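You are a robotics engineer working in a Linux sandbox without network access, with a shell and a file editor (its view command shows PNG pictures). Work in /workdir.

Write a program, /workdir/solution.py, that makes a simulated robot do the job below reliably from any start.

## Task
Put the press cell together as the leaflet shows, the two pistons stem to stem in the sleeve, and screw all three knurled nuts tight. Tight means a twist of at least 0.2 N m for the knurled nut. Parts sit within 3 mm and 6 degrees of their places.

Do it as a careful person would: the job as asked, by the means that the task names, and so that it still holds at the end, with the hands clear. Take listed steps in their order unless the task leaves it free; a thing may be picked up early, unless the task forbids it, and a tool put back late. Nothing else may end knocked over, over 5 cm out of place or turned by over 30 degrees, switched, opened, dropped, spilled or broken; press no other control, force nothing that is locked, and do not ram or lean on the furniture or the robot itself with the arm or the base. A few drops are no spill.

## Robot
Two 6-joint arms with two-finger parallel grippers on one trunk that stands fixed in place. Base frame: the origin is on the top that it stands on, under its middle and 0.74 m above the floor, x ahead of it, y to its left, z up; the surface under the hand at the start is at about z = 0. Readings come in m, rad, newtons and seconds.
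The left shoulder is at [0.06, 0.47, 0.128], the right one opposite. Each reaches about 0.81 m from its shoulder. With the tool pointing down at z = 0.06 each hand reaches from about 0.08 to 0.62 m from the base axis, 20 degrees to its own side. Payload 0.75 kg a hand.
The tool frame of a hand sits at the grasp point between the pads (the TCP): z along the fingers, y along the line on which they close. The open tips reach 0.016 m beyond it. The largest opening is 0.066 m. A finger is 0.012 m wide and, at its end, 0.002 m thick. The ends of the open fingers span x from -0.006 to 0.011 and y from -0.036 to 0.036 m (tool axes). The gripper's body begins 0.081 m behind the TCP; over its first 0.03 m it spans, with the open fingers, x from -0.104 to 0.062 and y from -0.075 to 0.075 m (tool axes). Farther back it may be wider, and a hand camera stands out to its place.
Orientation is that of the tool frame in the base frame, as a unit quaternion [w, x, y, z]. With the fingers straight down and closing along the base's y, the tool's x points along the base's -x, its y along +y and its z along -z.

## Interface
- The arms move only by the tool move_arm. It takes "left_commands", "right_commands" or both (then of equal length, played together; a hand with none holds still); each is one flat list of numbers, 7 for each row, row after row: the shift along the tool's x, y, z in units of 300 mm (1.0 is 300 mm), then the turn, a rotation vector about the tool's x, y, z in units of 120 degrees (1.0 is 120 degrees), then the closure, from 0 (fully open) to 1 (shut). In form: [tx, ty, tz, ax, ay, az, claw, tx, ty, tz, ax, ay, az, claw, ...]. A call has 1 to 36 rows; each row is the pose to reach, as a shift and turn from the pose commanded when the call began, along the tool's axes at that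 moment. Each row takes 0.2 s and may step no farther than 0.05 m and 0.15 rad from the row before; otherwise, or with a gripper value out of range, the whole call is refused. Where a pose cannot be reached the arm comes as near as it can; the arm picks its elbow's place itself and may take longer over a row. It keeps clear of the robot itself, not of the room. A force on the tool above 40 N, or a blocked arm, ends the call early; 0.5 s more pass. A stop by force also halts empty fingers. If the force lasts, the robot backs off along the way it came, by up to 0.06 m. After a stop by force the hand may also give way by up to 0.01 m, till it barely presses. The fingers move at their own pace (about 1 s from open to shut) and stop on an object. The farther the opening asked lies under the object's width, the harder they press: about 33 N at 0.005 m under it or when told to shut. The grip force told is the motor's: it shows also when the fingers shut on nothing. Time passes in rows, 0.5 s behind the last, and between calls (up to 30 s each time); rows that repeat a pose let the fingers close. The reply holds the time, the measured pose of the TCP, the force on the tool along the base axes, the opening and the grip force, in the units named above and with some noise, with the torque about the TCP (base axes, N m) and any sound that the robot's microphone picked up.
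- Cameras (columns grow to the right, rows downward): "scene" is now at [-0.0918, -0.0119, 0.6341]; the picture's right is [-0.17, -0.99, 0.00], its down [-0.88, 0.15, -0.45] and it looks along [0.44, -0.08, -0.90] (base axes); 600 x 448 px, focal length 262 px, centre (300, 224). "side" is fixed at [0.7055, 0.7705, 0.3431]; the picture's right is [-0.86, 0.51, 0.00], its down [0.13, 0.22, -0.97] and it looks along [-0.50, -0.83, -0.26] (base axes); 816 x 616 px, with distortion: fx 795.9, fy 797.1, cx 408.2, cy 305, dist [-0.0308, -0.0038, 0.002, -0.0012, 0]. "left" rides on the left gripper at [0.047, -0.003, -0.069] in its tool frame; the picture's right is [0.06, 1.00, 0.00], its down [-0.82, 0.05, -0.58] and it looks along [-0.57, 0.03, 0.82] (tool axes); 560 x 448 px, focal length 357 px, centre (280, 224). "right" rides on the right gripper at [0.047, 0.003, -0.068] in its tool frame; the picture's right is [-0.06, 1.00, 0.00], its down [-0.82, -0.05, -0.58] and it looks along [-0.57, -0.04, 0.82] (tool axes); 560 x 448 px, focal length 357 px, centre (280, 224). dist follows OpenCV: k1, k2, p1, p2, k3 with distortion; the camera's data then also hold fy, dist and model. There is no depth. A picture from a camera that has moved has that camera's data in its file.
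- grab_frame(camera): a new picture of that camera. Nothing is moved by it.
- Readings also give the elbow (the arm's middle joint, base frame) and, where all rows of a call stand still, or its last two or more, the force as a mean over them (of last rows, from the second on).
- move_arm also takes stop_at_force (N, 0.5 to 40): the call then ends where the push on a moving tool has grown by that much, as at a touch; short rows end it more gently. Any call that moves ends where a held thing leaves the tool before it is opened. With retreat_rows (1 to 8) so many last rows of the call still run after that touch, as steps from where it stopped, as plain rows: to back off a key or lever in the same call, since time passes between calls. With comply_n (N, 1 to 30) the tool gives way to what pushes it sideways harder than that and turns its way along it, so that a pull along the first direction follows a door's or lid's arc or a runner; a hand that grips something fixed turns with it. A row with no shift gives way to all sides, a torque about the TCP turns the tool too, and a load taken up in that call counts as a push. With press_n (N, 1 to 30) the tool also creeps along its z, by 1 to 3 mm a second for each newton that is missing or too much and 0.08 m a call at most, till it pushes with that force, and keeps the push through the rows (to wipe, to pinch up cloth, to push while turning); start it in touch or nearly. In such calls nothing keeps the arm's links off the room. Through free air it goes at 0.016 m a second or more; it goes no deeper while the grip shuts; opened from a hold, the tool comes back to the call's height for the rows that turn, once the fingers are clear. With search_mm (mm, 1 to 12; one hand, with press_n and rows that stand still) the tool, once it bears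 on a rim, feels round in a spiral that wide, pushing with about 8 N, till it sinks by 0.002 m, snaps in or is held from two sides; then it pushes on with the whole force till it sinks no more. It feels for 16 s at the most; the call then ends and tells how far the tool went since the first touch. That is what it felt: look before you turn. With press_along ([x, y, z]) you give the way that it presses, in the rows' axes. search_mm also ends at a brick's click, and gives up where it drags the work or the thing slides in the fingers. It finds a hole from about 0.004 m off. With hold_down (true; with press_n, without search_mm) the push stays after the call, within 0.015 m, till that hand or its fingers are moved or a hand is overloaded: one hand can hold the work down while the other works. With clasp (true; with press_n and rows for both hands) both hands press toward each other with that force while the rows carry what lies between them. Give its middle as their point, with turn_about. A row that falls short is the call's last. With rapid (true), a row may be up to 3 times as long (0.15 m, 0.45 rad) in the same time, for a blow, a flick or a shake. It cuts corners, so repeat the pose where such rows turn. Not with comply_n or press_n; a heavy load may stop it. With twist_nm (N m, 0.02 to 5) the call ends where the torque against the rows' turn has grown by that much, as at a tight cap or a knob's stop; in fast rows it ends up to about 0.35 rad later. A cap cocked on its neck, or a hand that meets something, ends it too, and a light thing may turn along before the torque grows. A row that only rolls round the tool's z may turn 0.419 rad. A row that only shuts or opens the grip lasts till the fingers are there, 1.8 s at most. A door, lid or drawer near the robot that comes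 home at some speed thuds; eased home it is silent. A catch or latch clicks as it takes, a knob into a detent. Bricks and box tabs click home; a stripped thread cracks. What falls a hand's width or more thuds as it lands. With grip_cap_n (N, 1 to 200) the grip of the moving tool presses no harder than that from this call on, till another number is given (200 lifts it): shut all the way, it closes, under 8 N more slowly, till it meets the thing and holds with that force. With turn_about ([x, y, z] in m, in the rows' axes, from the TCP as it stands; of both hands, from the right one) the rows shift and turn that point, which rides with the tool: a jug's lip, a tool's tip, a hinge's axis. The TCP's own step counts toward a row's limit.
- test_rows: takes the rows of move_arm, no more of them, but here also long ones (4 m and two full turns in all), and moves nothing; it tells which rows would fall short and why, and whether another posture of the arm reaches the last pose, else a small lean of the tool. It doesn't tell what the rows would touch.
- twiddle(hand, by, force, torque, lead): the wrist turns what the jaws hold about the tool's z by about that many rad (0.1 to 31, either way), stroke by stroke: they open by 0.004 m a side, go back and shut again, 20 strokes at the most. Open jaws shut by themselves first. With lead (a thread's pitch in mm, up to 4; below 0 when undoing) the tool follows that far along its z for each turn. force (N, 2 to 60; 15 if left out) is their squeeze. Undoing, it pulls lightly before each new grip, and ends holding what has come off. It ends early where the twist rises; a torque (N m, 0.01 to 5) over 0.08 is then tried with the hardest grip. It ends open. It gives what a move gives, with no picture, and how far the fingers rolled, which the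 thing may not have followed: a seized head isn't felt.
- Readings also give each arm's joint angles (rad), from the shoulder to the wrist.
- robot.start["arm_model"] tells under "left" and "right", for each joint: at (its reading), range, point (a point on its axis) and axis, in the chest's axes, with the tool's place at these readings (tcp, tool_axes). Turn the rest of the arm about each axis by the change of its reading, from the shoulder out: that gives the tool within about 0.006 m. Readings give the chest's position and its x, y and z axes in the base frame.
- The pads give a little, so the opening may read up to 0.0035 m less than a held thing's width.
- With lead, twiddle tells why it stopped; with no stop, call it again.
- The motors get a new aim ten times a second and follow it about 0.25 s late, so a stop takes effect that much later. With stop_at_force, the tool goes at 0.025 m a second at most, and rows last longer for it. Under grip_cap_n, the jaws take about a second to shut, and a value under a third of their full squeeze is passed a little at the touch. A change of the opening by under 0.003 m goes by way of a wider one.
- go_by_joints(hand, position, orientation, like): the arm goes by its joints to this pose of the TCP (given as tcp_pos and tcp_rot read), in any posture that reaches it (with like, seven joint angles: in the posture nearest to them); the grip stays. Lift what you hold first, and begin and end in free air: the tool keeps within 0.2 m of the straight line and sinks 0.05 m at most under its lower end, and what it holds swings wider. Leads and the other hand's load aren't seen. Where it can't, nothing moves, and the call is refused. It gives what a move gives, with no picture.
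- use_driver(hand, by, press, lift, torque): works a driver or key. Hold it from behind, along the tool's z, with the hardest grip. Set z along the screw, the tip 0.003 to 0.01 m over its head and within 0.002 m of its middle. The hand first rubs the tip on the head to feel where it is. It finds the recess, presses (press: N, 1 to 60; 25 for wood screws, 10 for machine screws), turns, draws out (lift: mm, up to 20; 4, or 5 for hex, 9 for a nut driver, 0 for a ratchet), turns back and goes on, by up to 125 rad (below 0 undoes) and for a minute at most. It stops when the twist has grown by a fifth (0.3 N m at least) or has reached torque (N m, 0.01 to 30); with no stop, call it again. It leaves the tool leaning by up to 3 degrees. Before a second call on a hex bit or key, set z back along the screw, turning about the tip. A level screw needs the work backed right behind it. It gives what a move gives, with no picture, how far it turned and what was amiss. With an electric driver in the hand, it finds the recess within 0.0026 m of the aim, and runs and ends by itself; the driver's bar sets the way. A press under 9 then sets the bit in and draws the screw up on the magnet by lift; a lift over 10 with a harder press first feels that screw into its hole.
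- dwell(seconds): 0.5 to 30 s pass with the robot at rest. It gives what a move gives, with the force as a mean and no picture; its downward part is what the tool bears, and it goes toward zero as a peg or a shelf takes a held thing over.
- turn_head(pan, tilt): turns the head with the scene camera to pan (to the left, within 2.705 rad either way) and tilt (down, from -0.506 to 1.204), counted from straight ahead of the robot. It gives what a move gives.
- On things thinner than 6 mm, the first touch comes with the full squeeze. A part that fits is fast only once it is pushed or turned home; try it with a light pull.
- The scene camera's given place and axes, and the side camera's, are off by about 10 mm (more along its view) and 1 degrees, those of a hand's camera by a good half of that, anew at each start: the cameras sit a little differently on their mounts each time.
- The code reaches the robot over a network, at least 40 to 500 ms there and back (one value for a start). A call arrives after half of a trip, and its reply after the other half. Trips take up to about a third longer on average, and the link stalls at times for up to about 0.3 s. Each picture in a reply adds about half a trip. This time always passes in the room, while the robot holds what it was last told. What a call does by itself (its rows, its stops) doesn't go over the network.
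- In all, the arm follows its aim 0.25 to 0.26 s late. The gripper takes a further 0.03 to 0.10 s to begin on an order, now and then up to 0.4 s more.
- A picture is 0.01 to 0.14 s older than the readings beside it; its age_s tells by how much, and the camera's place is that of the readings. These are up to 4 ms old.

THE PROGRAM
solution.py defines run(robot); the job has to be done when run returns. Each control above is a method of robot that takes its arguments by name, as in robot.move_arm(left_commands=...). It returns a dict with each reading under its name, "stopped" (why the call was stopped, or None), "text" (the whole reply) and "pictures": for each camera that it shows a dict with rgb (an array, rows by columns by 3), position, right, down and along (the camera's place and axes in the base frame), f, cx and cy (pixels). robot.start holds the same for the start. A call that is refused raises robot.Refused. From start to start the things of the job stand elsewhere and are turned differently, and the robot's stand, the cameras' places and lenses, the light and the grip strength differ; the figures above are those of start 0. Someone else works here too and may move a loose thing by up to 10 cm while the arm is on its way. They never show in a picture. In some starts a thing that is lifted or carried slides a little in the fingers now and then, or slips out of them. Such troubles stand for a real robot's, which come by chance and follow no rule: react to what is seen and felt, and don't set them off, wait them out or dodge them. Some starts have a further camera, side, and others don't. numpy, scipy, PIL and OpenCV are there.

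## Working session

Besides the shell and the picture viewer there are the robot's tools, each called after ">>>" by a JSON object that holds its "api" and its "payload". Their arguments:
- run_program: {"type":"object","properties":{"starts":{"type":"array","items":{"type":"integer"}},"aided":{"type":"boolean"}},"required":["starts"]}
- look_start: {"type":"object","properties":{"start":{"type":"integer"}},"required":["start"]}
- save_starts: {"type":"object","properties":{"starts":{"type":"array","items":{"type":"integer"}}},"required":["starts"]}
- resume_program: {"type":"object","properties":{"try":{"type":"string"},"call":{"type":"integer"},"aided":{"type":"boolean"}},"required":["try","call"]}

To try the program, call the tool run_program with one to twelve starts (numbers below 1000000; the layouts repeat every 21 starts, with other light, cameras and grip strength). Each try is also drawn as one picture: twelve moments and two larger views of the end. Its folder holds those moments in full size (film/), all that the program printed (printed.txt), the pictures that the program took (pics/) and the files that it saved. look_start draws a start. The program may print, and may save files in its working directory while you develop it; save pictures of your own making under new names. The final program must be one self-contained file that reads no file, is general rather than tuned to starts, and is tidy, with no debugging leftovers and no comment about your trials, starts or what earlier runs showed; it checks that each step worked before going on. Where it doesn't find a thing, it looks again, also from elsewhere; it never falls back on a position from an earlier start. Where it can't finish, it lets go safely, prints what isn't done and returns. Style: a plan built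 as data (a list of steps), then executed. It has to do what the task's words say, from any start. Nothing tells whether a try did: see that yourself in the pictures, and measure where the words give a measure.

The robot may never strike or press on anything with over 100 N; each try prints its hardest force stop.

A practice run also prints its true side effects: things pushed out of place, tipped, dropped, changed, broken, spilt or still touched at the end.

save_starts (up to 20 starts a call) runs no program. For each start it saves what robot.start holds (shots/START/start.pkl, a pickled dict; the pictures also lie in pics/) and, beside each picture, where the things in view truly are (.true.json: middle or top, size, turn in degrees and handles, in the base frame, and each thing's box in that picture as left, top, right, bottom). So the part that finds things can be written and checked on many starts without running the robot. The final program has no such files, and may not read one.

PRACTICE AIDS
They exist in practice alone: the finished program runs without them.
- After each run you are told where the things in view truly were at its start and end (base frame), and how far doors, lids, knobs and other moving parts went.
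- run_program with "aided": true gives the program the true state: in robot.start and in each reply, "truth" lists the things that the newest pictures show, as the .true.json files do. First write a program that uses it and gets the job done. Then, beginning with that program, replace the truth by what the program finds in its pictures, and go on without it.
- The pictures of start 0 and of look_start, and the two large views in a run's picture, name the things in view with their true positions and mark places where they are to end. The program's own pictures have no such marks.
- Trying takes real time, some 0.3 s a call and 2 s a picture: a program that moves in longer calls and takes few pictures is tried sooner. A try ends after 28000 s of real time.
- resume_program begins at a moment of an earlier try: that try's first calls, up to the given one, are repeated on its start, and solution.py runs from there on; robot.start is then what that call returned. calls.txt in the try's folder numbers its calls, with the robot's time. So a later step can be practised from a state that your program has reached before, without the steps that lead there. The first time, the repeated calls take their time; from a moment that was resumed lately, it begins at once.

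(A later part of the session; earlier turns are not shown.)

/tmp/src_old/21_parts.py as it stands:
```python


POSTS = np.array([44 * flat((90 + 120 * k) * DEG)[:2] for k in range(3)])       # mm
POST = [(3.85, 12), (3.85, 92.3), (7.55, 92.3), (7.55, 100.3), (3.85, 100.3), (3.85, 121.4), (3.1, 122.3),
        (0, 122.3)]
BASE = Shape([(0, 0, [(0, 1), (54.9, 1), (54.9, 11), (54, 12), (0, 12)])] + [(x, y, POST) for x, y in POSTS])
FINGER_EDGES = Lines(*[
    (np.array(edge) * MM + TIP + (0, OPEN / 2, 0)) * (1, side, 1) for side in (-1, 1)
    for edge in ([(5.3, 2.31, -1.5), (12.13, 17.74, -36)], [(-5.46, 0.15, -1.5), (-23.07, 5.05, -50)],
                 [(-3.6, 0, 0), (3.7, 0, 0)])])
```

```bash
cd /workdir && cat src/20_shapes.py src/21_parts.py
```

```text
# ---------------------------------------------------------------- the parts' shapes

class Shape:
    """Turned bodies with upright axes, given in mm.

    A turned body is (x, y, profile); the profile lists (radius, z) with the solid on its left.
    """

    def __init__(self, bodies):
        self.walls = np.array([(x, y, *a, *b) for x, y, profile in bodies
                               for a, b in zip(profile, profile[1:])], float) * MM
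        self.height = self.walls[:, [3, 5]].max()
        rims = np.unique(np.vstack([self.walls[:, :4], self.walls[:, [0, 1, 4, 5]]]), axis=0)
        self.rims = rims[rims[:, 2] > 0]
        self.cloud = self.creases(4 * MM)[0]
        self.radius = norm(self.cloud[:, :2], axis=1).max()

    def creases(self, gap):
        """Points on all sharp edges, and the edges' directions there."""
        lines = []
        for x, y, r, z in self.rims:
            a = np.linspace(0, 2 * np.pi, max(8, int(2 * np.pi * r / gap)), endpoint=False)
            lines.append((np.c_[x + r * np.cos(a), y + r * np.sin(a), z + 0 * a], np.c_[-np.sin(a), np.cos(a), 0 * a]))
        return joined(lines)

    def edges(self, eye, gap):
        """The edges that show from the eye: the contour, and more sparsely the creases within it."""
        lines = [self.creases(gap)]
        for x, y, r, foot, r_top, top in self.walls:
            far = np.hypot(eye[0] - x, eye[1] - y)
            if r == r_top and top > foot and far > 1.1 * r:
                for a in heading(eye[:2] - (x, y)) + np.arccos(r / far) * np.array([-1, 1]):
                    lines.append(polyline(np.array([(x, y, foot), (x, y, top)]) + r * flat(a), gap))
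        points, along = joined(lines)
        shown = ~self.hides(points, eye)
        spare = shown & (np.arange(len(points)) % 3 > 0) & (along[:, 2] == 0)
        shown[spare] = ~self.hides(points[spare] + (points[spare] - eye) * 0.5 * MM / norm(eye), eye)
        return points[shown], along[shown]

    def hides(self, points, eye):
        """Whether a turned body stands between each point and the eye."""
        x, y, r0, z0, r1, z1 = self.walls.T
        length = np.hypot(r1 - r0, z1 - z0)
        a, b = (z1 - z0) / length, (r0 - r1) / length
        ray = (eye - points) / norm(eye - points, axis=1, keepdims=True)
        ox, oy, oz, (vx, vy, vz) = points[:, :1] - x, points[:, 1:2] - y, points[:, 2:] - z0, ray.T[..., None]
        c0, c1 = a * r0 - b * oz, -b * vz
        square = a * a * (vx * vx + vy * vy) - c1 * c1 + 1e-15
        half = a * a * (ox * vx + oy * vy) - c0 * c1
        root = np.sqrt(np.maximum(half * half - square * (a * a * (ox * ox + oy * oy) - c0 * c0), 0))
        t = np.stack([-half - root, root - half]) / square
        dr, dz = np.hypot(ox + t * vx, oy + t * vy) - r0, oz + t * vz
        run = a * dz - b * dr
        return ((t > 0.3 * MM) & (t < norm(eye - points, axis=1, keepdims=True))
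                & (np.abs(a * dr + b * dz) < 1e-6) & (run > 0) & (run < length)).any((0, 2))


class Plate(Shape):
    """A flat plate with an outline that is wholly in sight from its middle, and round holes; in mm."""

    def __init__(self, outline, thickness, holes, bore):
        self.corners = np.array([(*corner, 0) for corner in outline + outline[:1]]) * MM
        super().__init__([(x, y, [(bore, thickness), (0, 0)]) for x, y in holes])

    def creases(self, gap):
        return joined([super().creases(gap)] + [polyline(self.corners + z * UP, gap) for z in (0, self.height)])

    def edges(self, eye, gap):
        points, along = self.creases(gap)
        shown = (points[:, 2] > self.height / 2) | ((np.cross(along, UP) * (eye - points)).sum(1) > 0)
        return points[shown], along[shown]

    def hides(self, points, eye):
        edge = polyline(self.corners, 2 * MM)[0]
        share = (np.array([[0], [self.height]]) - points[:, 2]) / (eye[2] - points[:, 2] + 1e-9)
        x, y, _ = np.moveaxis(points + share[..., None] * (eye - points), -1, 0)
        extent = np.interp(np.arctan2(y, x), heading(edge.T), norm(edge, axis=1), period=2 * np.pi)
        return ((share > 0) & (share < 1) & (np.hypot(x, y) < extent)).any(0)


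def joined(lines):
    return tuple(np.vstack(column) for column in zip(*lines))


def polyline(corners, gap):
    """Evenly spread points on a chain of straight lines, and the lines' directions there."""
    lines = []
    for a, b in zip(corners, corners[1:]):
        count = max(1, int(norm(b - a) / gap))
        lines.append((a + (np.arange(count)[:, None] + 0.5) / count * (b - a),
                      np.tile((b - a) / norm(b - a), (count, 1))))
    return joined(lines)


class Lines:
    """A thing known by some straight edges that always show."""

    def __init__(self, *chains):
        self.chains = [np.array(corners, float) for corners in chains]

    def edges(self, eye, gap):
        return joined([polyline(corners, gap) for corners in self.chains])


def turned(*profile):
    return Shape([(0, 0, profile)])


def tube(bore, r, top):
    return turned((bore + 1.25, 0), (r - 0.5, 0), (r, 0.6), (r, top - 0.6), (r - 0.5, top), (bore + 1.25, top),
                  (bore, top - 1.4), (bore, 1.4), (bore + 1.25, 0))


POSTS = np.array([44 * flat((90 + 120 * k) * DEG)[:2] for k in range(3)])       # mm
POST = [(3.85, 14), (3.85, 94.3), (7.55, 94.3), (7.55, 102.3), (3.85, 102.3), (3.85, 123.4), (3.1, 124.3),
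        (0, 124.3)]
PLATE_THIRD = [(50, -10.6), (54.6, -6), (54.6, 6), (50, 10.6)] + [
    21 * flat(a * DEG)[:2] for a in np.linspace(30.3, 89.7, 6)]
BASE = Shape([(0, 0, [(0, 3), (54.9, 3), (54.9, 13), (54, 14), (0, 14)])] + [(x, y, POST) for x, y in POSTS])
SHAPES = {
    'cup': turned((0, 0), (19.1, 0), (20, 0.9), (20, 11.35), (19.5, 12), (16.35, 12), (15.3, 10.85),
                  (15.3, 8.3), (0, 8.3)),
    'piston': turned((0, 0), (14.1, 0), (15, 1), (15, 13), (14.1, 14), (6, 14), (6, 35), (5.1, 36), (0, 36)),
    'sleeve': tube(6.2, 12, 40),
    'jacket': tube(12.3, 19, 30),
    'nut': turned((0, 0), (8, 0), (8, 6), (12.5, 6), (12.5, 18), (4.5, 18), (0, 7)),
    'plate': Plate([turn(2, heading(post))[:2, :2] @ corner for post in POSTS for corner in PLATE_THIRD],
                   12, POSTS, 6),
}
FINGER_EDGES = Lines(*[
    (np.array(edge) * MM + TIP + (0, OPEN / 2, 0)) * (1, side, 1) for side in (-1, 1)
    for edge in ([(5.3, 2.31, -1.5), (12.13, 17.74, -36)], [(-5.46, 0.15, -1.5), (-23.07, 5.05, -50)],
                 [(-3.6, 0, 0), (3.7, 0, 0)])])
# The tilts (degrees) at which a part can rest on the table; a piston can also rest on head and stem.
TILTS = {'cup': (0, 180, 90), 'piston': (0, 180, 90, 112.2), 'sleeve': (0, 90), 'jacket': (0, 90),
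         'nut': (0, 180, 90), 'plate': (0,)}


def lowest(kind, at):
    return apply(at, SHAPES[kind].cloud)[:, 2].min()


def resting(kind, spot, tilt, bearing=0.0):
    """The pose of a part that rests on the table with its middle over a spot."""
    T = pose(turn(2, bearing) @ turn(1, tilt * DEG), [*spot[:2], 0]) @ pose(p=-SHAPES[kind].height / 2 * UP)
    return shifted(T, -lowest(kind, T) * UP)


def upside_down(kind):
    return pose(turn(1, np.pi), SHAPES[kind].height * UP)


def symmetries(kind):
    """Moves that bring a part onto itself."""
    spins = pose(turn(2, np.arange(0, 360, 120 if kind == 'plate' else 6) * DEG))
    return np.vstack([spins, spins @ upside_down(kind)]) if kind in ('sleeve', 'jacket') else spins


def drums_round(shape, at):
    """Upright drums (x, y, radius, foot, top) that contain a shape."""
    if not isinstance(shape, Plate) and abs(at[2, 2]) > 0.995:
        return [(*point(at, (x, y, z0))[:2], r, *sorted(point(at, (x, y, z))[2] for z in (z0 - MM, z1 + MM)))
                for x, y, r, z0, r1, z1 in shape.walls if r == r1 and z1 > z0]
    cloud, middle = apply(at, shape.cloud), point(at, shape.height / 2 * UP)[:2]
    return [(*middle, norm(cloud[:, :2] - middle, axis=1).max(), cloud[:, 2].min(), cloud[:, 2].max())]


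class Part:
    def __init__(self, kind, at):
        self.kind, self.pose = kind, at
        self.shape = SHAPES[kind]
        self.seated = False

    @property
    def middle(self):
        return point(self.pose, self.shape.height / 2 * UP)
```

```bash
cd /workdir && cat src/30_room.py src/40_vision.py src/50_calib.py
```

```text
# ---------------------------------------------------------------- obstacles and ways round them

MAST = np.array([0.0, 0.0, 0.08]), np.array([-0.165, 0.0, 0.67])
FIXTURES = [(0, 0, 0.052, 0, 0.066), (0, 0, 0.037, 0, 0.102), (-0.15, 0, 0.11, 0.59, 0.76)] + [
    (x, y, r, 0, top) for y in (-0.47, 0.47)                    # upright drums: x, y, radius, foot, top
    for x, r, top in ((0.06, 0.11, 0.008), (0.06, 0.072, 0.085), (0.06, 0.055, 0.18),
                      (-0.03, 0.055, 0.065), (-0.09, 0.06, 0.065))]
LEAFLET_HALF_WIDTH, LEAFLET_DEPTH, LEAFLET_HEIGHT, LEAFLET_SLOPE = 0.21, 0.193, 0.265, 62 * DEG
AMPLE = 12 * MM                                                 # a gap that needs no second thought


def rod_distance(points, a, b):
    share = ((points - a) * (b - a)).sum(-1, keepdims=True) / ((b - a)**2).sum(-1, keepdims=True)
    return norm(points - a - np.clip(share, 0, 1) * (b - a), axis=-1)


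def drum_distance(points, drums):
    """Distance from points (..., 3) to drums (..., 5)."""
    out = np.sqrt((points[..., 0] - drums[..., 0])**2 + (points[..., 1] - drums[..., 1])**2) - drums[..., 2]
    over = np.maximum(points[..., 2] - drums[..., 4], drums[..., 3] - points[..., 2])
    return np.sqrt(np.maximum(out, 0)**2 + np.maximum(over, 0)**2) + np.minimum(np.maximum(out, over), 0)


def leaflet_distance(points, leaflet):
    """Distance to the leaflet's stand; its frame is at the middle of the lower edge, y to the back."""
    x, y, z = np.moveaxis(apply(inv(leaflet), points), -1, 0)
    faces = np.stack([np.abs(x) - LEAFLET_HALF_WIDTH, y - LEAFLET_DEPTH,
                      np.maximum(z * np.cos(LEAFLET_SLOPE) - y * np.sin(LEAFLET_SLOPE),
                                 z - LEAFLET_HEIGHT)])
    return norm(np.maximum(faces, 0), axis=0) + np.minimum(faces.max(0), 0)


class Room:
    """What one arm has to keep clear of."""

    def __init__(self, build, drums, leaflet, other_chain):
        self.build, self.leaflet = build, leaflet
        self.drums = np.array(FIXTURES + drums)
        self.tall_drums = np.array([drum for drum in FIXTURES[:3] + drums if drum[4] > 0.06])
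        points, _, T = other_chain
        self.rods = [(*MAST, 0.03), (points[0], points[2], 0.08), (points[2], points[3], 0.07),
                     (points[3], point(T, [0, 0, -0.07]), 0.13)]

    def robot_distance(self, points):
        gaps = [rod_distance(points, a, b) - r for a, b, r in self.rods]
        if self.leaflet is not None:
            gaps.append(leaflet_distance(points, self.leaflet) - 0.008)
        return np.min(gaps, 0)

    def link_gap(self, q):
        """Least gap (m) of the links, and between the hand and its own arm."""
        points, _, T = self.build.chain(q)
        root, elbow, wrist = (points[..., k, None, :] for k in (0, 2, 3))
        upper, fore = np.linspace(0.45, 1, 5)[:, None], np.linspace(0.14, 1, 7)[:, None]
        centres = np.concatenate([root + upper * (elbow - root), elbow + fore * (wrist - elbow)], -2)
        radii = np.r_[[0.06] * 5, [0.045] * 7]
        behind_mast = np.maximum(centres[..., 0] + 0.15, -self.build.sign * centres[..., 1])
        gaps = [self.robot_distance(centres), centres[..., 2] - 0.02, behind_mast,
                drum_distance(centres[..., None, :], self.tall_drums).min(-1)]
        hand = apply(T, HAND_BALLS[:-2, :3])
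        own = np.minimum(rod_distance(hand, root, elbow) - 0.04, rod_distance(hand, elbow, wrist) - 0.03)
        return np.minimum((np.min(gaps, 0) - radii).min(-1), (own - HAND_BALLS[:-2, 3]).min(-1))

    def ball_gap(self, T, balls, floor=0.0):
        """Least gap of balls (x, y, z, radius) that ride with the tool at poses T."""
        centres = apply(T, balls[:, :3])
        gaps = [self.robot_distance(centres), centres[..., 2] - floor,
                drum_distance(centres[..., None, :], self.drums).min(-1)]
        return (np.min(gaps, 0) - balls[:, 3]).min(-1)

    def hand_gap(self, T, width):
        """The gap of the hand's true outline at each pose T, up to AMPLE; the finger ends get 4 mm more."""
        patches, centres, radii = hand_patches(round(width, 3))
        grace = 4 * MM * (patches[..., 2] > 0)
        drums = self.drums[drum_distance(T[:, None, :3, 3], self.drums).min(0) < 0.17]
        centres, gaps = apply(T, centres), np.minimum(AMPLE, self.ball_gap(T, HAND_BALLS[-2:]))
        i, j, k = np.nonzero(drum_distance(centres[..., None, :], drums) - radii[:, None] < AMPLE)
        np.minimum.at(gaps, i, (drum_distance(apply(T[i], patches[j]), drums[k, None]) + grace[j]).min(1))
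        i, j = np.nonzero(np.minimum(self.robot_distance(centres), centres[..., 2]) - radii < AMPLE)
        points = apply(T[i], patches[j])
        np.minimum.at(gaps, i, (np.minimum(self.robot_distance(points), points[..., 2]) + grace[j]).min(1))
        return gaps

    def way(self, start, goal, balls):
        """Joint postures from start to goal whose straight connections are clear, or None."""
        def gap(q):
            return np.minimum(self.link_gap(q), self.ball_gap(self.build.tool(q), balls, floor=0.03))

        def clear(a, b):
            q = np.linspace(a, b, int(np.abs((b - a) * lever).sum() / 0.015) + 2)
            twists = abs(b[3] - a[3]) > 1.5 * abs(b[4] - a[4]) + 0.3 and np.abs(q[:, 4]).min() < 0.18
            return not twists and (gap(q) >= needed(q)).all()   # a straight wrist loses track of its roll

        def needed(q):                      # near either end, no more room than that end has
            away = norm((q[:, None] - ends) * lever, axis=-1)
            return np.minimum(0.02, (end_gaps - 0.003 + 0.25 * away).min(-1))

        lever = np.array([0.5, 0.5, 0.4, 0.2, 0.2, 0.1])
        ends = np.array([start, goal])
        end_gaps = gap(ends)
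        if clear(start, goal):
            return [start, goal]
        rng = np.random.default_rng(0)
        for spread in (0.12, 0.3, 0.7):
            share = np.clip(rng.uniform(-0.3, 1.3, (150, 1)) + rng.normal(0, spread, (150, 6)), 0, 1)
            nodes = start + share * (goal - start) + spread * rng.normal(
                [0, -1, -1, 0, 1, 0], [0.5, 1.5, 1.5, 0.5, 1.5, 0.5], (150, 6))
            nodes = np.vstack([ends, nodes[(gap(nodes) >= needed(nodes)) & comfortable(nodes)]])
            length = norm((nodes[:, None] - nodes) * lever, axis=-1) + 0.03
            cost, before = np.full(length.shape, np.inf), {0: None}
            cost[0, 1:] = length[0, 1:]
            for _ in range(1200):
                i, j = np.unravel_index(np.argmin(cost + 1.5 * length[1]), cost.shape)
                so_far, cost[i, j] = cost[i, j], np.inf
                if np.isinf(so_far):
                    break
                if not clear(nodes[i], nodes[j]):
                    continue
                before[j] = i
                if j == 1:
                    route = [1]
                    while before[route[0]] is not None:
                        route.insert(0, before[route[0]])
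                    return list(nodes[route])
                cost[j] = so_far + length[j]
                cost[:, list(before)] = np.inf
        return None


# ---------------------------------------------------------------- measuring in pictures

LEVEL = np.eye(3)[:2]
# score: the share of the edge points that lie on an edge; weight: the pose's inverse covariance
Fit = namedtuple('Fit', 'pose score weight points', defaults=(0.0, np.zeros((6, 6)), 0))
SCORE = operator.attrgetter('score')


class Picture:
    """A camera picture together with the camera's pose, as well as that is known."""

    def __init__(self, data):
        self.rgb = np.asarray(data['rgb'])
        self.focal, self.centre = data['f'], np.array([data['cx'], data['cy']]) - 0.5
        axes = np.array([data['right'], data['down'], data['along']]).T
        self.camera = pose(Rotation.from_matrix(axes).as_matrix(), data['position'])
        self.tone = cv2.GaussianBlur(np.sqrt(self.rgb.astype(np.float32) + 10) * 16, (0, 0), 0.7)
        self.grain = max(0.35, float(np.median(np.abs(self.tone[::3, 2:] - self.tone[::3, :-2]))) * 0.6)
        self.covered = np.zeros(self.rgb.shape[:2], np.uint8)
        self.solids = []                        # (shape, pose) of things that may stand in the way

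    def pixels(self, points):
        seen = apply(inv(self.camera), points)
        return seen[..., :2] / np.maximum(seen[..., 2:], 1e-3) * self.focal + self.centre

    def ground(self, pixel, height=0.0):
        """Where the ray of a pixel meets a level plane."""
        ray = self.camera[:3, :3] @ np.append((pixel - self.centre) / self.focal, 1)
        return self.camera[:3, 3] + ray * (height - self.camera[2, 3]) / min(ray[2], -1e-3)

    def scale(self, at):
        """Pixels to the metre at a place."""
        return self.focal / max(0.05, point(inv(self.camera), at)[2])

    def cover(self, points, rim=4):
        """Leave out of all measuring what lies within the hull of these points."""
        points = points[apply(inv(self.camera), points)[:, 2] > 5 * MM]
        if len(points):
            hull = cv2.convexHull(self.pixels(points).round().astype(np.int32))
            cv2.fillConvexPoly(self.covered, hull, 1)
            cv2.polylines(self.covered, [hull], True, 1, 2 * rim)

    def shows(self, pixels):
        height, width = self.covered.shape
        x, y = np.clip(pixels, 0, (width - 1, height - 1)).round().astype(int).T
        return (x > 2) & (y > 2) & (x < width - 3) & (y < height - 3) & (self.covered[y, x] == 0)

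    def outline(self, shape, T, spacing=2.5):
        """The edge points of a shape at pose T that show, their pixels and the normals there."""
        eye = self.camera[:3, 3]
        points, along = shape.edges(point(inv(T), eye), spacing / self.scale(T[:3, 3]))
        placed = apply(T, points)
        pixels = self.pixels(placed)
        tangent = self.pixels(apply(T, points + along * 1e-4)) - pixels
        shown = self.shows(pixels) & (norm(tangent, axis=1) > 2e-5 * self.scale(T[:3, 3]))
        for solid, at in self.solids:
            shown[shown] = ~solid.hides(apply(inv(at), placed[shown]), point(inv(at), eye))
        normals = tangent[shown] @ [[0, 1], [-1, 0]] / norm(tangent[shown], axis=1, keepdims=True)
        return points[shown], pixels[shown], normals

    def steps(self, pixels, normals, reach):
        """Offsets along the normals at which the colour steps, and how clearly (0 to 1)."""
        offsets = np.arange(-reach - 1, reach + 1.1, 0.5)
        profile = 0
        for aside in (-1, 0, 1):
            at = (pixels + aside * normals @ [[0, 1], [-1, 0]])[:, None] + offsets[:, None] * normals[:, None]
            profile = profile + cv2.remap(self.tone, at.astype(np.float32), None, cv2.INTER_CUBIC,
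                                          borderMode=cv2.BORDER_REPLICATE) / 3
        slope = np.sqrt(((profile[:, 2:] - profile[:, :-2])**2).mean(2))
        a, b, c = slope[:, :-2], slope[:, 1:-1], slope[:, 2:]
        peak = (b > a) & (b >= c)
        return (offsets[2:-2] + peak * 0.25 * (a - c) / np.minimum(a - 2 * b + c, -1e-6),
                peak * b**3 / (b**3 + (3.5 * self.grain)**3))

    def fit(self, shape, T, spread, frame=None, widths=(2.5, 1.5, 1.0, 0.7), start=None):
        """Lay a shape onto the picture's edges.

        T is where it is expected and spread how far off that may be: three shifts and three turns
        in the given frame, or else in the shape's own. widths are the search widths (px).
        """
        about = pose() if frame is None else inv(T) @ frame
        expected, T = T @ about, (T if start is None else start) @ about
        prior = np.diag(1 / np.square(spread))
        for width in widths:
            points, pixels, normals = self.outline(shape, T @ inv(about))
            if len(points) < 8:
                return Fit(expected @ inv(about))
            points = apply(inv(about), points)
            offsets, clear = self.steps(pixels, normals, int(2.5 * width + 1.5))
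            for _ in range(4):
                misses = offsets - ((self.pixels(apply(T, points)) - pixels) * normals).sum(1)[:, None]
                pulls = clear * np.exp(-0.5 * (misses / width)**2)
                pull, miss = pulls.max(1), misses[np.arange(len(points)), pulls.argmax(1)]
                trust = pull / (pull + 0.3) / max(width, 1.0)**2
                relative = inv(self.camera) @ T
                seen = apply(relative, points)
                change = (np.c_[normals, -(normals * seen[:, :2]).sum(1) / seen[:, 2]]
                          * self.focal / seen[:, 2:]) @ relative[:3, :3]
                J = np.c_[change, np.cross(points, change)]
                weight, off = J.T @ (J * trust[:, None]), to_six(inv(expected) @ T)
                held = prior * max(1.0, trust.sum() / 30)       # neighbouring points err together
                T = T @ from_six(np.linalg.solve(weight + held, J.T @ (trust * miss) - held @ off))
        return Fit(T @ inv(about), pull.sum() / (len(pull) + 5) - 0.004 * off @ prior @ off, weight, len(pull))

    def best_fit(self, shape, T, spread, frame=None, starts=()):
        """The best of several fits, also from a little aside in each way that the shape is free to move."""
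        about = pose() if frame is None else inv(T) @ frame
        best = max((self.fit(shape, T, spread, frame, start=start) for start in [T, *starts]), key=SCORE)
        for _ in range(4):
            firmness, ways = np.linalg.eigh(best.weight * np.outer(spread, spread) / max(best.points, 1))
            hops = [way * spread * min(1.5, 1.1 / np.sqrt(firm)) * sign
                    for firm, way in zip(firmness, ways.T) for sign in (1, -1) if firm > 0.1]
            before, best = best, max([best] + [
                self.fit(shape, T, spread, frame, (1.0, 0.7), best.pose @ about @ from_six(hop) @ inv(about))
                for hop in hops], key=SCORE)
            if best.score < before.score + 0.01:
                break
        return best

    def grain_lines(self):
        """The direction of the edge at each pixel, as a doubled angle, faded where there is none."""
        gx, gy = (cv2.Sobel(self.tone, -1, *order) / 8 for order in ((1, 0), (0, 1)))
        field = np.dstack([(gx * gx - gy * gy).mean(2), (2 * gx * gy).mean(2)])
        return field * ((self.covered == 0) / (norm(field, axis=2) + (3 * self.grain)**2))[..., None]

    def search(self, shape, poses, reach, axes=LEVEL, count=3):
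        """Try each pose at all shifts within reach (m) along two axes; the poses that match best."""
        step = max(0.6 * MM, reach / 25, 0.8 / self.scale(poses[0][:3, 3]))
        field = cv2.GaussianBlur(self.grain_lines, (0, 0), min(2.5, 0.7 * step * self.scale(poses[0][:3, 3])))
        offsets = np.arange(-int(reach / step), int(reach / step) + 1) * step
        shifts = np.stack(np.meshgrid(offsets, offsets), -1).reshape(-1, 2) @ axes
        moves, found = (shifts @ self.camera[:3, :3]).astype(np.float32).T[..., None], []
        for T in poses:
            points, _, normals = self.outline(shape, T)
            if len(points) < 8:
                continue
            some = slice(None, None, len(points) // 200 + 1)
            x, y, z = apply(inv(self.camera) @ T, points[some]).astype(np.float32).T[:, None] + moves
            zoom, (a, b) = self.focal / np.maximum(z, 1e-3), normals[some].T
            lines = cv2.remap(field, x * zoom + float(self.centre[0]), y * zoom + float(self.centre[1]),
                              cv2.INTER_LINEAR)
            votes = (lines[..., 0] @ (a * a - b * b) + lines[..., 1] @ (2 * a * b)) / (len(a) + 5)
            peaks = votes >= cv2.dilate(votes.reshape(len(offsets), -1), np.ones((5, 5))).ravel()
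            found += [(votes[k], shifts[k], T) for k in np.flatnonzero(peaks)]
        return [shifted(T, by) for _, by, T in sorted(found, key=lambda peak: -peak[0])[:count]]

    def locate(self, shape, poses, reach, spread):
        """The best fit of a thing that stands on the table within reach of one of these poses."""
        starts = self.search(shape, poses, reach) or poses[:1]
        start = max(starts, key=lambda T: self.fit(shape, T, spread, pose(p=T[:3, 3])).score)
        return self.best_fit(shape, start, spread, pose(p=start[:3, 3]))

    def track(self, shape, T, spread, frame=None):
        """The best fit of a thing that is expected at T."""
        starts = self.search(shape, [T], 2 * MM + 2 * max(spread[:3]), self.camera[:3, :2].T)
        return self.best_fit(shape, T, spread, pose(p=T[:3, 3]) if frame is None else frame, starts)


# ---------------------------------------------------------------- where a hand truly is

class Calibration:
    """An arm's true geometry, learnt from views of the base and of its own fingers.

    The unknowns are the camera's seat on the hand (6), the joints' zeros (6) and the height and
    tilt of the arm's foot (3).
    """

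    SPREAD = np.r_[np.array([5, 5, 10]) * MM, np.array([0.6] * 3 + [0.7, 0.5, 0.5, 2.5, 1.6, 1.5]) * DEG,
                   1 * MM, 0.4 * DEG, 0.4 * DEG]
    NOISE = np.r_[[0.3 * MM] * 3, [0.1 * DEG] * 3]

    def __init__(self, side, told_mount):
        self.side, self.told_mount = side, told_mount
        self.build, self.mount = Build(side), told_mount
        self.fingers = None                     # tool pose in the camera's frame, and its weight
        self.views = []                         # joint readings, base pose in the camera's frame, weight

    def whitener(self, fit, noise):
        scatter = np.linalg.inv(fit.weight + np.eye(6)) + np.diag(np.square(noise))
        return np.linalg.cholesky(np.linalg.inv(scatter)).T

    def see_fingers(self, frames):
        """Find the open fingers, which stay dark and in place while the rest of the view changes."""
        mean = np.mean([frame['rgb'] for frame in frames], 0)
        bright = cv2.threshold((16 * np.sqrt(mean.mean(2))).astype(np.uint8), 0, 255, cv2.THRESH_OTSU)[1]
        picture, shadow = (Picture({**frames[0], 'rgb': rgb}) for rgb in (mean, np.dstack([bright] * 3)))
        tool = pose(turn(1, np.pi))
        picture.camera = shadow.camera = tool @ self.told_mount
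        starts = [start for dz in range(-24, 25, 6)
                  for start in shadow.search(FINGER_EDGES, [shifted(tool, dz * MM * UP)], 18 * MM, count=1)]
        rough = max((shadow.fit(FINGER_EDGES, tool, self.SPREAD[:6], widths=(10, 7, 4, 2.5, 1.5), start=start)
                     for start in starts), key=SCORE)
        fit = picture.fit(FINGER_EDGES, tool, self.SPREAD[:6], start=rough.pose)
        if fit.score > 0.8:
            self.fingers = inv(picture.camera) @ fit.pose, self.whitener(fit, self.NOISE / 2)
        return fit.score

    def see_base(self, q, picture, fit):
        self.views.append((q, inv(picture.camera) @ fit.pose, self.whitener(fit, self.NOISE)))

    def solve(self, base):
        """Fit the unknowns to all views; the base's pose and each view's miss in standard deviations."""
        q, seen, whiten = (np.array(column) for column in zip(*self.views))

        def unpack(x):
            x = x * np.r_[self.SPREAD, 0.05, 0.05, 1.0]
            return (Build(self.side, Build(self.side).root @ from_six(np.r_[0, 0, x[12:15], 0]), x[6:12]),
                    shifted(self.told_mount, x[:3]) @ pose(rotmat(x[3:6])),
                    shifted(base, [*x[15:17], 0]) @ pose(turn(2, x[17])))

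        def misses(x):
            build, mount, at = unpack(x)
            rows = [(whiten @ to_six(inv(build.tool(q) @ mount @ seen) @ at)[..., None]).ravel(), x]
            if self.fingers:
                rows.append(self.fingers[1] @ to_six(inv(mount @ self.fingers[0])))
            return np.concatenate(rows)

        result = least_squares(misses, np.zeros(18), loss='soft_l1', f_scale=2.0, ftol=1e-5)
        self.build, self.mount, base = unpack(result.x)
        return base, norm(result.fun[:6 * len(q)].reshape(-1, 6), axis=1)
```

```bash
cd /workdir && cat src/60_arm.py src/65_grips.py src/70_bench.py
```

```text
# ---------------------------------------------------------------- moving an arm

SAG = np.array([0, 3.1, 1.5, 9.5, 7.5, 10]) * 1e-3          # rad that a joint gives to 1 N m
STICK = np.array([3.8, 9, 8.5, 3.8, 3.8, 3.8]) * 1e-3       # rad by which friction holds a joint back
STICK_UNDER_LOAD = np.array([0, 1.45, 0, 0, 0, 0]) * 1e-3   # and more of it for each N m
PARKED = np.array([0.2, -0.6, 1.7, 0, 1.7, 0])


class Arm:
    """One arm, moved by joint postures and by true tool poses."""

    def __init__(self, robot, side):
        self.robot, self.side, self.told = robot, side, Build(side)
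        self.read(robot.start)
        frame = robot.grab_frame(camera=side)['pictures'][side]
        self.calibration = Calibration(side, inv(self.told.tool(self.q)) @ Picture(frame).camera)
        self.aim = None                         # the posture last commanded
        self.opening = OPEN                     # the opening last commanded
        self.part = self.grip = None            # what is in the fingers, and how it was taken
        self.hold = None                        # its pose in the tool frame

    @property
    def build(self):
        return self.calibration.build

    @property
    def tool(self):
        return self.build.tool(self.q)

    def balls(self, width):
        """Balls (x, y, z, radius) in the tool frame that contain the hand and what it holds."""
        balls = [HAND_BALLS, both_fingers(FINGER_BALLS, width)]
        if self.part:
            cloud = apply(self.hold, self.part.shape.cloud[::6])
            balls.append(np.c_[cloud, np.full(len(cloud), 5 * MM)])
        return np.vstack(balls)

    def read(self, reply):
        w, x, y, z = reply[f'{self.side}_tcp_rot']
        T = pose(Rotation.from_quat([x, y, z, w]).as_matrix(), reply[f'{self.side}_tcp_pos'])
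        self.q = self.told.joints_near(T, np.delete(reply[f'{self.side}_joint angles'], 2))
        self.width = reply[f'{self.side}_grip_width']
        return reply

    def order(self, q, step=0.0):
        """The posture to command so that the joints, coming by this step, end at q."""
        load = self.told.weight_torques(q)
        return q - SAG * load + (STICK + STICK_UNDER_LOAD * np.abs(load)) * np.clip(step / 0.001, -1, 1)

    def relax(self):
        """Command the very posture the arm is in, which also makes the command known again."""
        aim = self.order(self.q)
        T = self.told.tool(aim)
        x, y, z, w = Rotation.from_matrix(T[:3, :3]).as_quat()
        self.read(self.robot.go_by_joints(hand=self.side, position=T[:3, 3].tolist(), orientation=[w, x, y, z],
                                          like=np.insert(aim, 2, 0).tolist()))
        self.aim = aim

    def play(self, postures, openings=None, **options):
        """Send postures as rows; the reply of the last call."""
        if self.aim is None:
            self.relax()
        postures = np.array(postures)
        openings = np.broadcast_to(self.opening if openings is None else openings, len(postures))
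        for first in range(0, len(postures), 36):
            some = slice(first, first + 36)
            moves = to_six(inv(self.told.tool(self.aim)) @ self.told.tool(postures[some]))
            rows = np.c_[moves[:, :3] / 0.3, moves[:, 3:] / (120 * DEG), np.clip(1 - openings[some] / OPEN, 0, 1)]
            reply = self.read(self.robot.move_arm(**{f'{self.side}_commands': rows.ravel().tolist()}, **options))
            self.aim, self.opening = postures[some][-1], openings[some][-1]
            if reply['stopped']:
                self.aim = None
                if not options:
                    raise Trouble(f"the {self.side} arm was stopped: {reply['stopped']}")
                break
            if np.abs(self.q - self.aim).max() > 0.25:
                self.aim = None
                raise Trouble(f'the {self.side} arm did not get to the posture asked for')
        return reply

    def follow(self, way, opening=None):
        """Go briskly through joint postures."""
        postures = []
        for a, b in zip(way, way[1:]):
            T = self.told.tool(np.linspace(a, b, 21))
            pace = norm(to_six(inv(T[:-1]) @ T[1:]).reshape(-1, 2, 3), axis=2).max(0) * 20
            rows = int(max(pace[0] / 0.04, pace[1] / 0.13, np.abs(b - a).max() / 0.2)) + 1
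            postures += list(np.linspace(a, b, rows + 1)[1:])
        orders = self.order(np.array([way[0]] + postures))
        self.play([*orders, *[self.order(way[-1], way[-1] - way[-2])] * 2, orders[-1]], opening)

    def glide(self, *goals, stride=12 * MM, **options):
        """Take the tool along straight lines through true poses."""
        postures, T = [self.q], self.tool
        for goal in goals:
            move = to_six(inv(T) @ goal)
            rows = int(max(norm(move[:3]) / stride, norm(move[3:]) / 0.09)) + 1
            for k in range(rows):
                postures.append(self.build.joints_near(T @ from_six(move * (k + 1) / rows), postures[-1]))
            T = goal
        steps = np.diff(postures, axis=0)
        if joint_room(np.array(postures[1:])).min() < 0 or np.abs(steps).max() > 0.5:
            raise Trouble(f'the {self.side} arm cannot follow a straight line here')
        orders = self.order(np.array(postures[1:]), steps * 2)
        return self.play([*orders, orders[-1], orders[-1], self.order(postures[-1])], **options)

    def settle(self, goal, about=TIP, within=(0.4 * MM, 1.0 * MM), tries=3):
        """Nudge the fewest joints that bring a point of the tool to where it is at the goal pose."""
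        weight = 1 / np.array([within[0], within[0], within[1], 0.01, 0.01, 0.015])
        for _ in range(tries):
            points, axes, T = self.build.chain(self.q)
            miss = np.r_[point(goal, about) - point(T, about), rotvec(goal[:3, :3] @ T[:3, :3].T)] * weight
            if norm(miss) < 1.5:
                break
            effect = np.c_[np.cross(axes, point(T, about) - points), axes].T * weight[:, None]
            options = []
            for used in itertools.product((0, 1), repeat=6):
                J = effect * used
                step = np.linalg.solve(J.T @ J + 100 * np.eye(6), J.T @ miss)
                scatter = J * np.array([1, 2.5, 1.5, 1.5, 1.5, 1.5]) * 1e-3
                options.append((norm(J @ step - miss)**2 + (scatter**2).sum(), step))
            step = min(options, key=lambda option: option[0])[1]
            if not step.any():
                break
            self.play([self.order(self.q + step, step)] * 3 + [self.order(self.q + step)])
        return point(self.tool, about) - point(goal, about)

    def fingers(self, opening):
        self.play([self.order(self.q) if self.aim is None else self.aim], opening)

    def look(self):
        """A picture of the hand's camera with its true pose, the fingers left out."""
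        self.frame = self.robot.grab_frame(camera=self.side)['pictures'][self.side]
        return self.picture(self.frame, self.q)

    def picture(self, frame, q):
        picture, T = Picture(frame), self.build.tool(q)
        picture.camera = T @ self.calibration.mount
        for finger in np.split(both_fingers(FINGER, self.width), 2):
            picture.cover(apply(T, finger))
        return picture


# ---------------------------------------------------------------- ways to hold the parts

Grip = namedtuple('Grip', 'hold width cost')    # hold: the part's pose in the tool frame
Reach = namedtuple('Reach', 'cost tool q')      # a tool pose, and the arm's posture there

# Where the fingers can take a round part, in mm: the height of the end they come over, whether that
# is its upper end, how far they reach past it and the width there.
ZONES = {
    'cup': [(12, True, 7.5, 40), (0, False, 8, 40)],
    'piston': [(36, True, 15, 12), (14, True, 11, 30), (0, False, 11, 30)],
    'sleeve': [(40, True, 15, 24)],
    'jacket': [(30, True, 15, 38)],
    'nut': [(18, True, 9, 25), (6, False, 10, 25)],
}
LEANS = (0, 10, 20, 30, 40, 50, 55, 60, 65, -15, -25, -30, -35, -40)    # degrees; above 0 the camera is beneath


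def leaning(lean, reach, tip=TIP):
    """The tool pose whose finger ends reach that far under the origin, pointing down and along x."""
    slant = np.sin(lean)
    at = [slant * max(5 * MM, reach / 2), 0, 5 * MM * abs(slant) - reach]
    return pose(turn(1, np.pi - lean), at) @ pose(p=-tip)


def grips_for(kind):
    if kind == 'plate':
        return [Grip(inv(pose(turn(2, way * np.pi / 2), [0, 31 * MM, 12 * MM]) @ leaning(lean * DEG, 9 * MM)),
                     22 * MM, abs(lean) / 20) for lean in (0, 20, -20, 40) for way in (1, -1)]
    tip = TIP * UP if kind == 'nut' else TIP    # a nut goes on the wrist's own axis
    return [Grip(inv(pose(turn(1, 0 if upper else np.pi), z * MM * UP) @ leaning(lean * DEG, reach * MM, tip)),
                 width * MM, abs(lean) / 40) for z, upper, reach, width in ZONES[kind] for lean in LEANS]


GRIPS = {kind: grips_for(kind) for kind in SHAPES}
STAND_OFF = pose(p=[0, 0, -55 * MM])            # from a grasp back to where the hand looks first
GATE = 0.14                                     # a part this high is clear of the posts
SPARE = 16 * MM                                 # how much wider than a part the fingers open


def tightness(gap):
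    return np.where(gap > 3 * MM, 20 * MM / np.maximum(gap, MM), np.inf)


def best_reach(room, kind, at, grip, in_cell=False, near=None):
    """The best way for an arm to have a part at this pose in this grip, or None."""
    T = at @ symmetries(kind) @ inv(grip.hold)
    T = T[(T[:, 2, 2] < -0.35) & (np.abs(T[:, 2, 1]) < 0.09)]
    if not len(T):
        return None
    if in_cell:
        path = np.array([shifted(T, up * UP) for up in np.linspace(0, GATE - lowest(kind, at), 9)])
    else:
        path = np.array([T, T @ pose(p=STAND_OFF[:3, 3] / 2), T @ STAND_OFF, shifted(T, 45 * MM * UP)])
    q = np.concatenate([room.build.joints(path, branch) for branch in (1, -1)], 1)
    path = np.concatenate([path, path], 1)
    fine = (comfortable(q, 0.06) & (np.abs(q - q[0]).max(-1) < 1.0)).all(0)
    q, path = q[:, fine], path[:, fine]
    if not fine.any():
        return None
    links = room.link_gap(q).min(0)
    costs = (0.3 * np.abs(q[0, :, 3]) + 0.1 * np.abs(q[0, :, 5]) + 0.25 / np.abs(q[..., 4]).min(0)
             + 0.3 / (q[..., 2].min(0) - 0.2) + np.maximum(0.03 - links, 0) / 0.01)
    if near is not None:
        costs += np.minimum(3 * np.abs(q[0] - near).max(1), 2)
    width = grip.width + (SPARE / 2 if in_cell else SPARE)
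    bounds = costs + tightness(room.hand_gap(path[0], width)) + np.where(links > 8 * MM, 0, np.inf)
    best = Reach(np.inf, None, None)
    for k in np.argsort(bounds):
        if bounds[k] >= best.cost:
            break
        cost = costs[k] + tightness(room.hand_gap(path[:, k], width).min())
        best = min(best, Reach(cost, path[0, k], q[0, k]), key=lambda reach: reach.cost)
    return best if best.tool is not None else None


# ---------------------------------------------------------------- what is known of the bench

ON_TABLE = np.array([10 * MM, 10 * MM, 1.5 * MM, 0.006, 0.006, 0.3])   # how far off a thing may stand
BASE_STAYS = np.array([1.5 * MM, 1.5 * MM, 0.5 * MM, 0.002, 0.002, 0.02])


class Bench:
    """The arms, the base, the parts and the leaflet, as last seen."""

    def __init__(self, robot):
        self.robot = robot
        self.arms = [Arm(robot, side) for side in SIDE]
        self.base = self.leaflet = None
        self.table = None                       # outline (mm) of the area that is known to be table
        self.parts = []

    def in_cell(self, place):
        return norm(place[:2] - self.base[:2, 3]) < BASE.radius

    def lose(self, part):
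        self.parts.remove(part)
        for arm in self.arms:
            if arm.part is part:
                arm.part = None

    def move_base(self, to):
        for part in self.parts:
            if part.seated:
                part.pose = to @ inv(self.base) @ part.pose
        self.base = to

    def room(self, arm, without=None, margin=0.0, alone=False):
        """The obstacles for an arm. With a margin, the base counts as one solid drum; alone, the other arm
        counts as parked."""
        drums = [drum for part in self.parts if part not in (without, arm.part)
                 for drum in drums_round(part.shape, part.pose)]
        if self.base is not None:
            drums += [(*self.base[:2, 3], BASE.radius + margin, 0, BASE.height + margin)] if margin \
                else drums_round(BASE, self.base)
        other = self.arms[arm is self.arms[0]]
        return Room(arm.build, drums, self.leaflet, other.build.chain(PARKED if alone else other.q))

    def travel(self, arm, goal, opening=None, margin=2 * MM):
        """Bring an arm to a posture through free air."""
        way = self.room(arm, margin=margin).way(arm.q, goal, arm.balls(max(arm.width, opening or 0)))
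        if way is None:
            raise Trouble(f'no free way for the {arm.side} arm')
        arm.follow(way, opening)

    def park(self, *arms):
        for arm in arms:
            if np.abs(arm.q - PARKED).max() > 0.1:
                self.travel(arm, PARKED)

    def take_turn(self, arm):
        self.park(*(other for other in self.arms if other is not arm))

    def solids(self, but=None):
        """The things that may hide one another."""
        things = [(part.shape, part.pose) for part in self.parts if part is not but]
        return things if but is BASE else things + [(BASE, self.base)]

    def free_spots(self, kind):
        """A few roomy places on the table, for the left arm, the right arm and both."""
        grid = np.stack(np.meshgrid(np.arange(0.1, 0.5, 0.02), np.arange(-0.5, 0.51, 0.02), [0.01]), -1).reshape(-1, 3)
        inside = np.array([cv2.pointPolygonTest(self.table, spot[:2] / MM, True) * MM for spot in grid])
        drums = np.array(FIXTURES + [(*self.base[:2, 3], BASE.radius + 0.04, 0, BASE.height)]
                         + [drum for part in self.parts for drum in drums_round(part.shape, part.pose)])
        clear = np.min([drum_distance(grid[:, None], drums).min(1), inside + 0.03,
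                        leaflet_distance(grid, self.leaflet) - 0.03], 0)
        wishes = np.array([(0.25, 0, 0), (0.3, 0.17, 0), (0.3, -0.17, 0), (0.42, 0.33, 0), (0.42, -0.33, 0)])
        best = np.unique((np.minimum(clear, 0.09) - 0.25 * norm(grid - wishes[:, None], axis=2)).argmax(1))
        return grid[best[clear[best] > SHAPES[kind].radius + 0.02]]

    def viewpoints(self, arm, target, slants, distances, margin=0.02):
        """Clear postures in which a hand's camera looks down at a place, within these slants and distances."""
        rng, room = np.random.default_rng(1), self.room(arm, margin=margin)
        angles = rng.uniform([0, np.pi - slants[1], 0], [2 * np.pi, np.pi - slants[0], 2 * np.pi], (1500, 3))
        for stretch in (1.0, 1.25, 1.6):
            cameras = (pose(Rotation.from_euler('ZYZ', angles).as_matrix(), target)
                       @ pose(turn(0, -0.17), -rng.uniform(distances[0], distances[1] * stretch, (1500, 1)) * UP))
            q = np.vstack([arm.build.joints(cameras @ inv(arm.calibration.mount), branch) for branch in (1, -1)])
            q = q[comfortable(q) & (np.abs(q[:, 3]) < 1.8) & (np.abs(q[:, 5]) < 2.2)]
            q = q[np.minimum(room.link_gap(q), room.ball_gap(arm.build.tool(q), arm.balls(OPEN), 0.04)) > 0.025]
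            if len(q) > 60:
                break
        return q

    def go_and_see(self, arm, target, near=None, slants=(25 * DEG, 45 * DEG)):
        """Bring a hand's camera to a free view of a place, in a posture near the given one."""
        q = self.viewpoints(arm, target, slants, (0.15, 0.19))
        if not len(q):
            raise Trouble(f'the {arm.side} camera cannot be brought to see the place')
        eyes = (arm.build.tool(q) @ arm.calibration.mount)[:, None, :3, 3]
        line = pose(p=target + (eyes - target) * np.linspace(0.25, 1, 25)[:, None])
        blocked = self.room(arm).ball_gap(line, np.array([[0, 0, 0, 0.015]])).min(1) < 0
        self.travel(arm, q[np.argmin(norm(q - (arm.q if near is None else near), axis=1) + 5 * blocked)], OPEN)

    def base_views(self, arm, count):
        """Postures, as unlike as possible, from which a hand's camera sees the base."""
        q = self.viewpoints(arm, point(self.base, 0.06 * UP), (0, 1.15), (0.17, 0.26))
        chosen = [arm.q]
        for _ in range(min(count, len(q))):
            chosen.append(q[np.argmax(norm((q[:, None] - chosen) * [3, 1, 1, 1, 1, 0.7], axis=2).min(1))])
        return min(itertools.permutations(chosen[1:]),
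                   key=lambda tour: np.abs(np.diff([arm.q, *tour], axis=0)).max(1).sum())

    def calibrate(self, arm):
        """Learn an arm's true geometry; where that arm sees the base."""
        calibration, base, shots = arm.calibration, self.base, []

        def measure(frame, q, reach):
            picture = arm.picture(frame, q)
            turns = [0] if calibration.views else np.arange(-60, 60, 5) * DEG
            fit = max((picture.fit(BASE, start, [0.02] * 3 + [0.05] * 3,
                                   widths=(7, 5, 3, 2, 1.2, 0.8, 0.7)[0 if reach > 0.01 else 2:])
                       for start in picture.search(BASE, base @ pose(turn(2, turns)), reach, count=6)),
                      key=SCORE, default=Fit(base))
            log('base view %.2f' % fit.score, six(inv(base) @ fit.pose))  # dev
            if fit.score > 0.55:
                calibration.see_base(q, picture, fit)
            return fit.score > 0.55

        for goal in self.base_views(arm, 7):
            self.travel(arm, goal, OPEN, margin=0.02)
            arm.look()
            shots.append((arm.frame, arm.q))
            if measure(*shots[-1], reach=0.06):
                base = calibration.solve(base)[0]
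        calibration.see_fingers([frame for frame, _ in shots])
        if len(calibration.views) >= 3:
            base, rough = calibration.solve(base)[0], len(calibration.views)
            for shot in shots:
                measure(*shot, reach=0.008)
            del calibration.views[:rough]
        while len(calibration.views) >= 4:
            base, misses = calibration.solve(base)
            if misses.max() < 5:
                return base
            del calibration.views[np.argmax(misses)]
        raise Trouble(f'the {arm.side} camera does not show the base clearly')

    def calibrate_arms(self):
        """Calibrate both arms and bring them into one frame, midway between their own."""
        seen = []
        for arm in sorted(self.arms, key=lambda arm: norm(arm.build.root[:3, 3] - self.base[:3, 3])):
            self.take_turn(arm)
            self.base = self.calibrate(arm)
            seen.append((arm, self.base))
        self.base = seen[0][1] @ from_six(to_six(inv(seen[0][1]) @ seen[1][1]) / 2)
        for arm, base in seen:
            arm.build.root = self.base @ inv(base) @ arm.build.root
```

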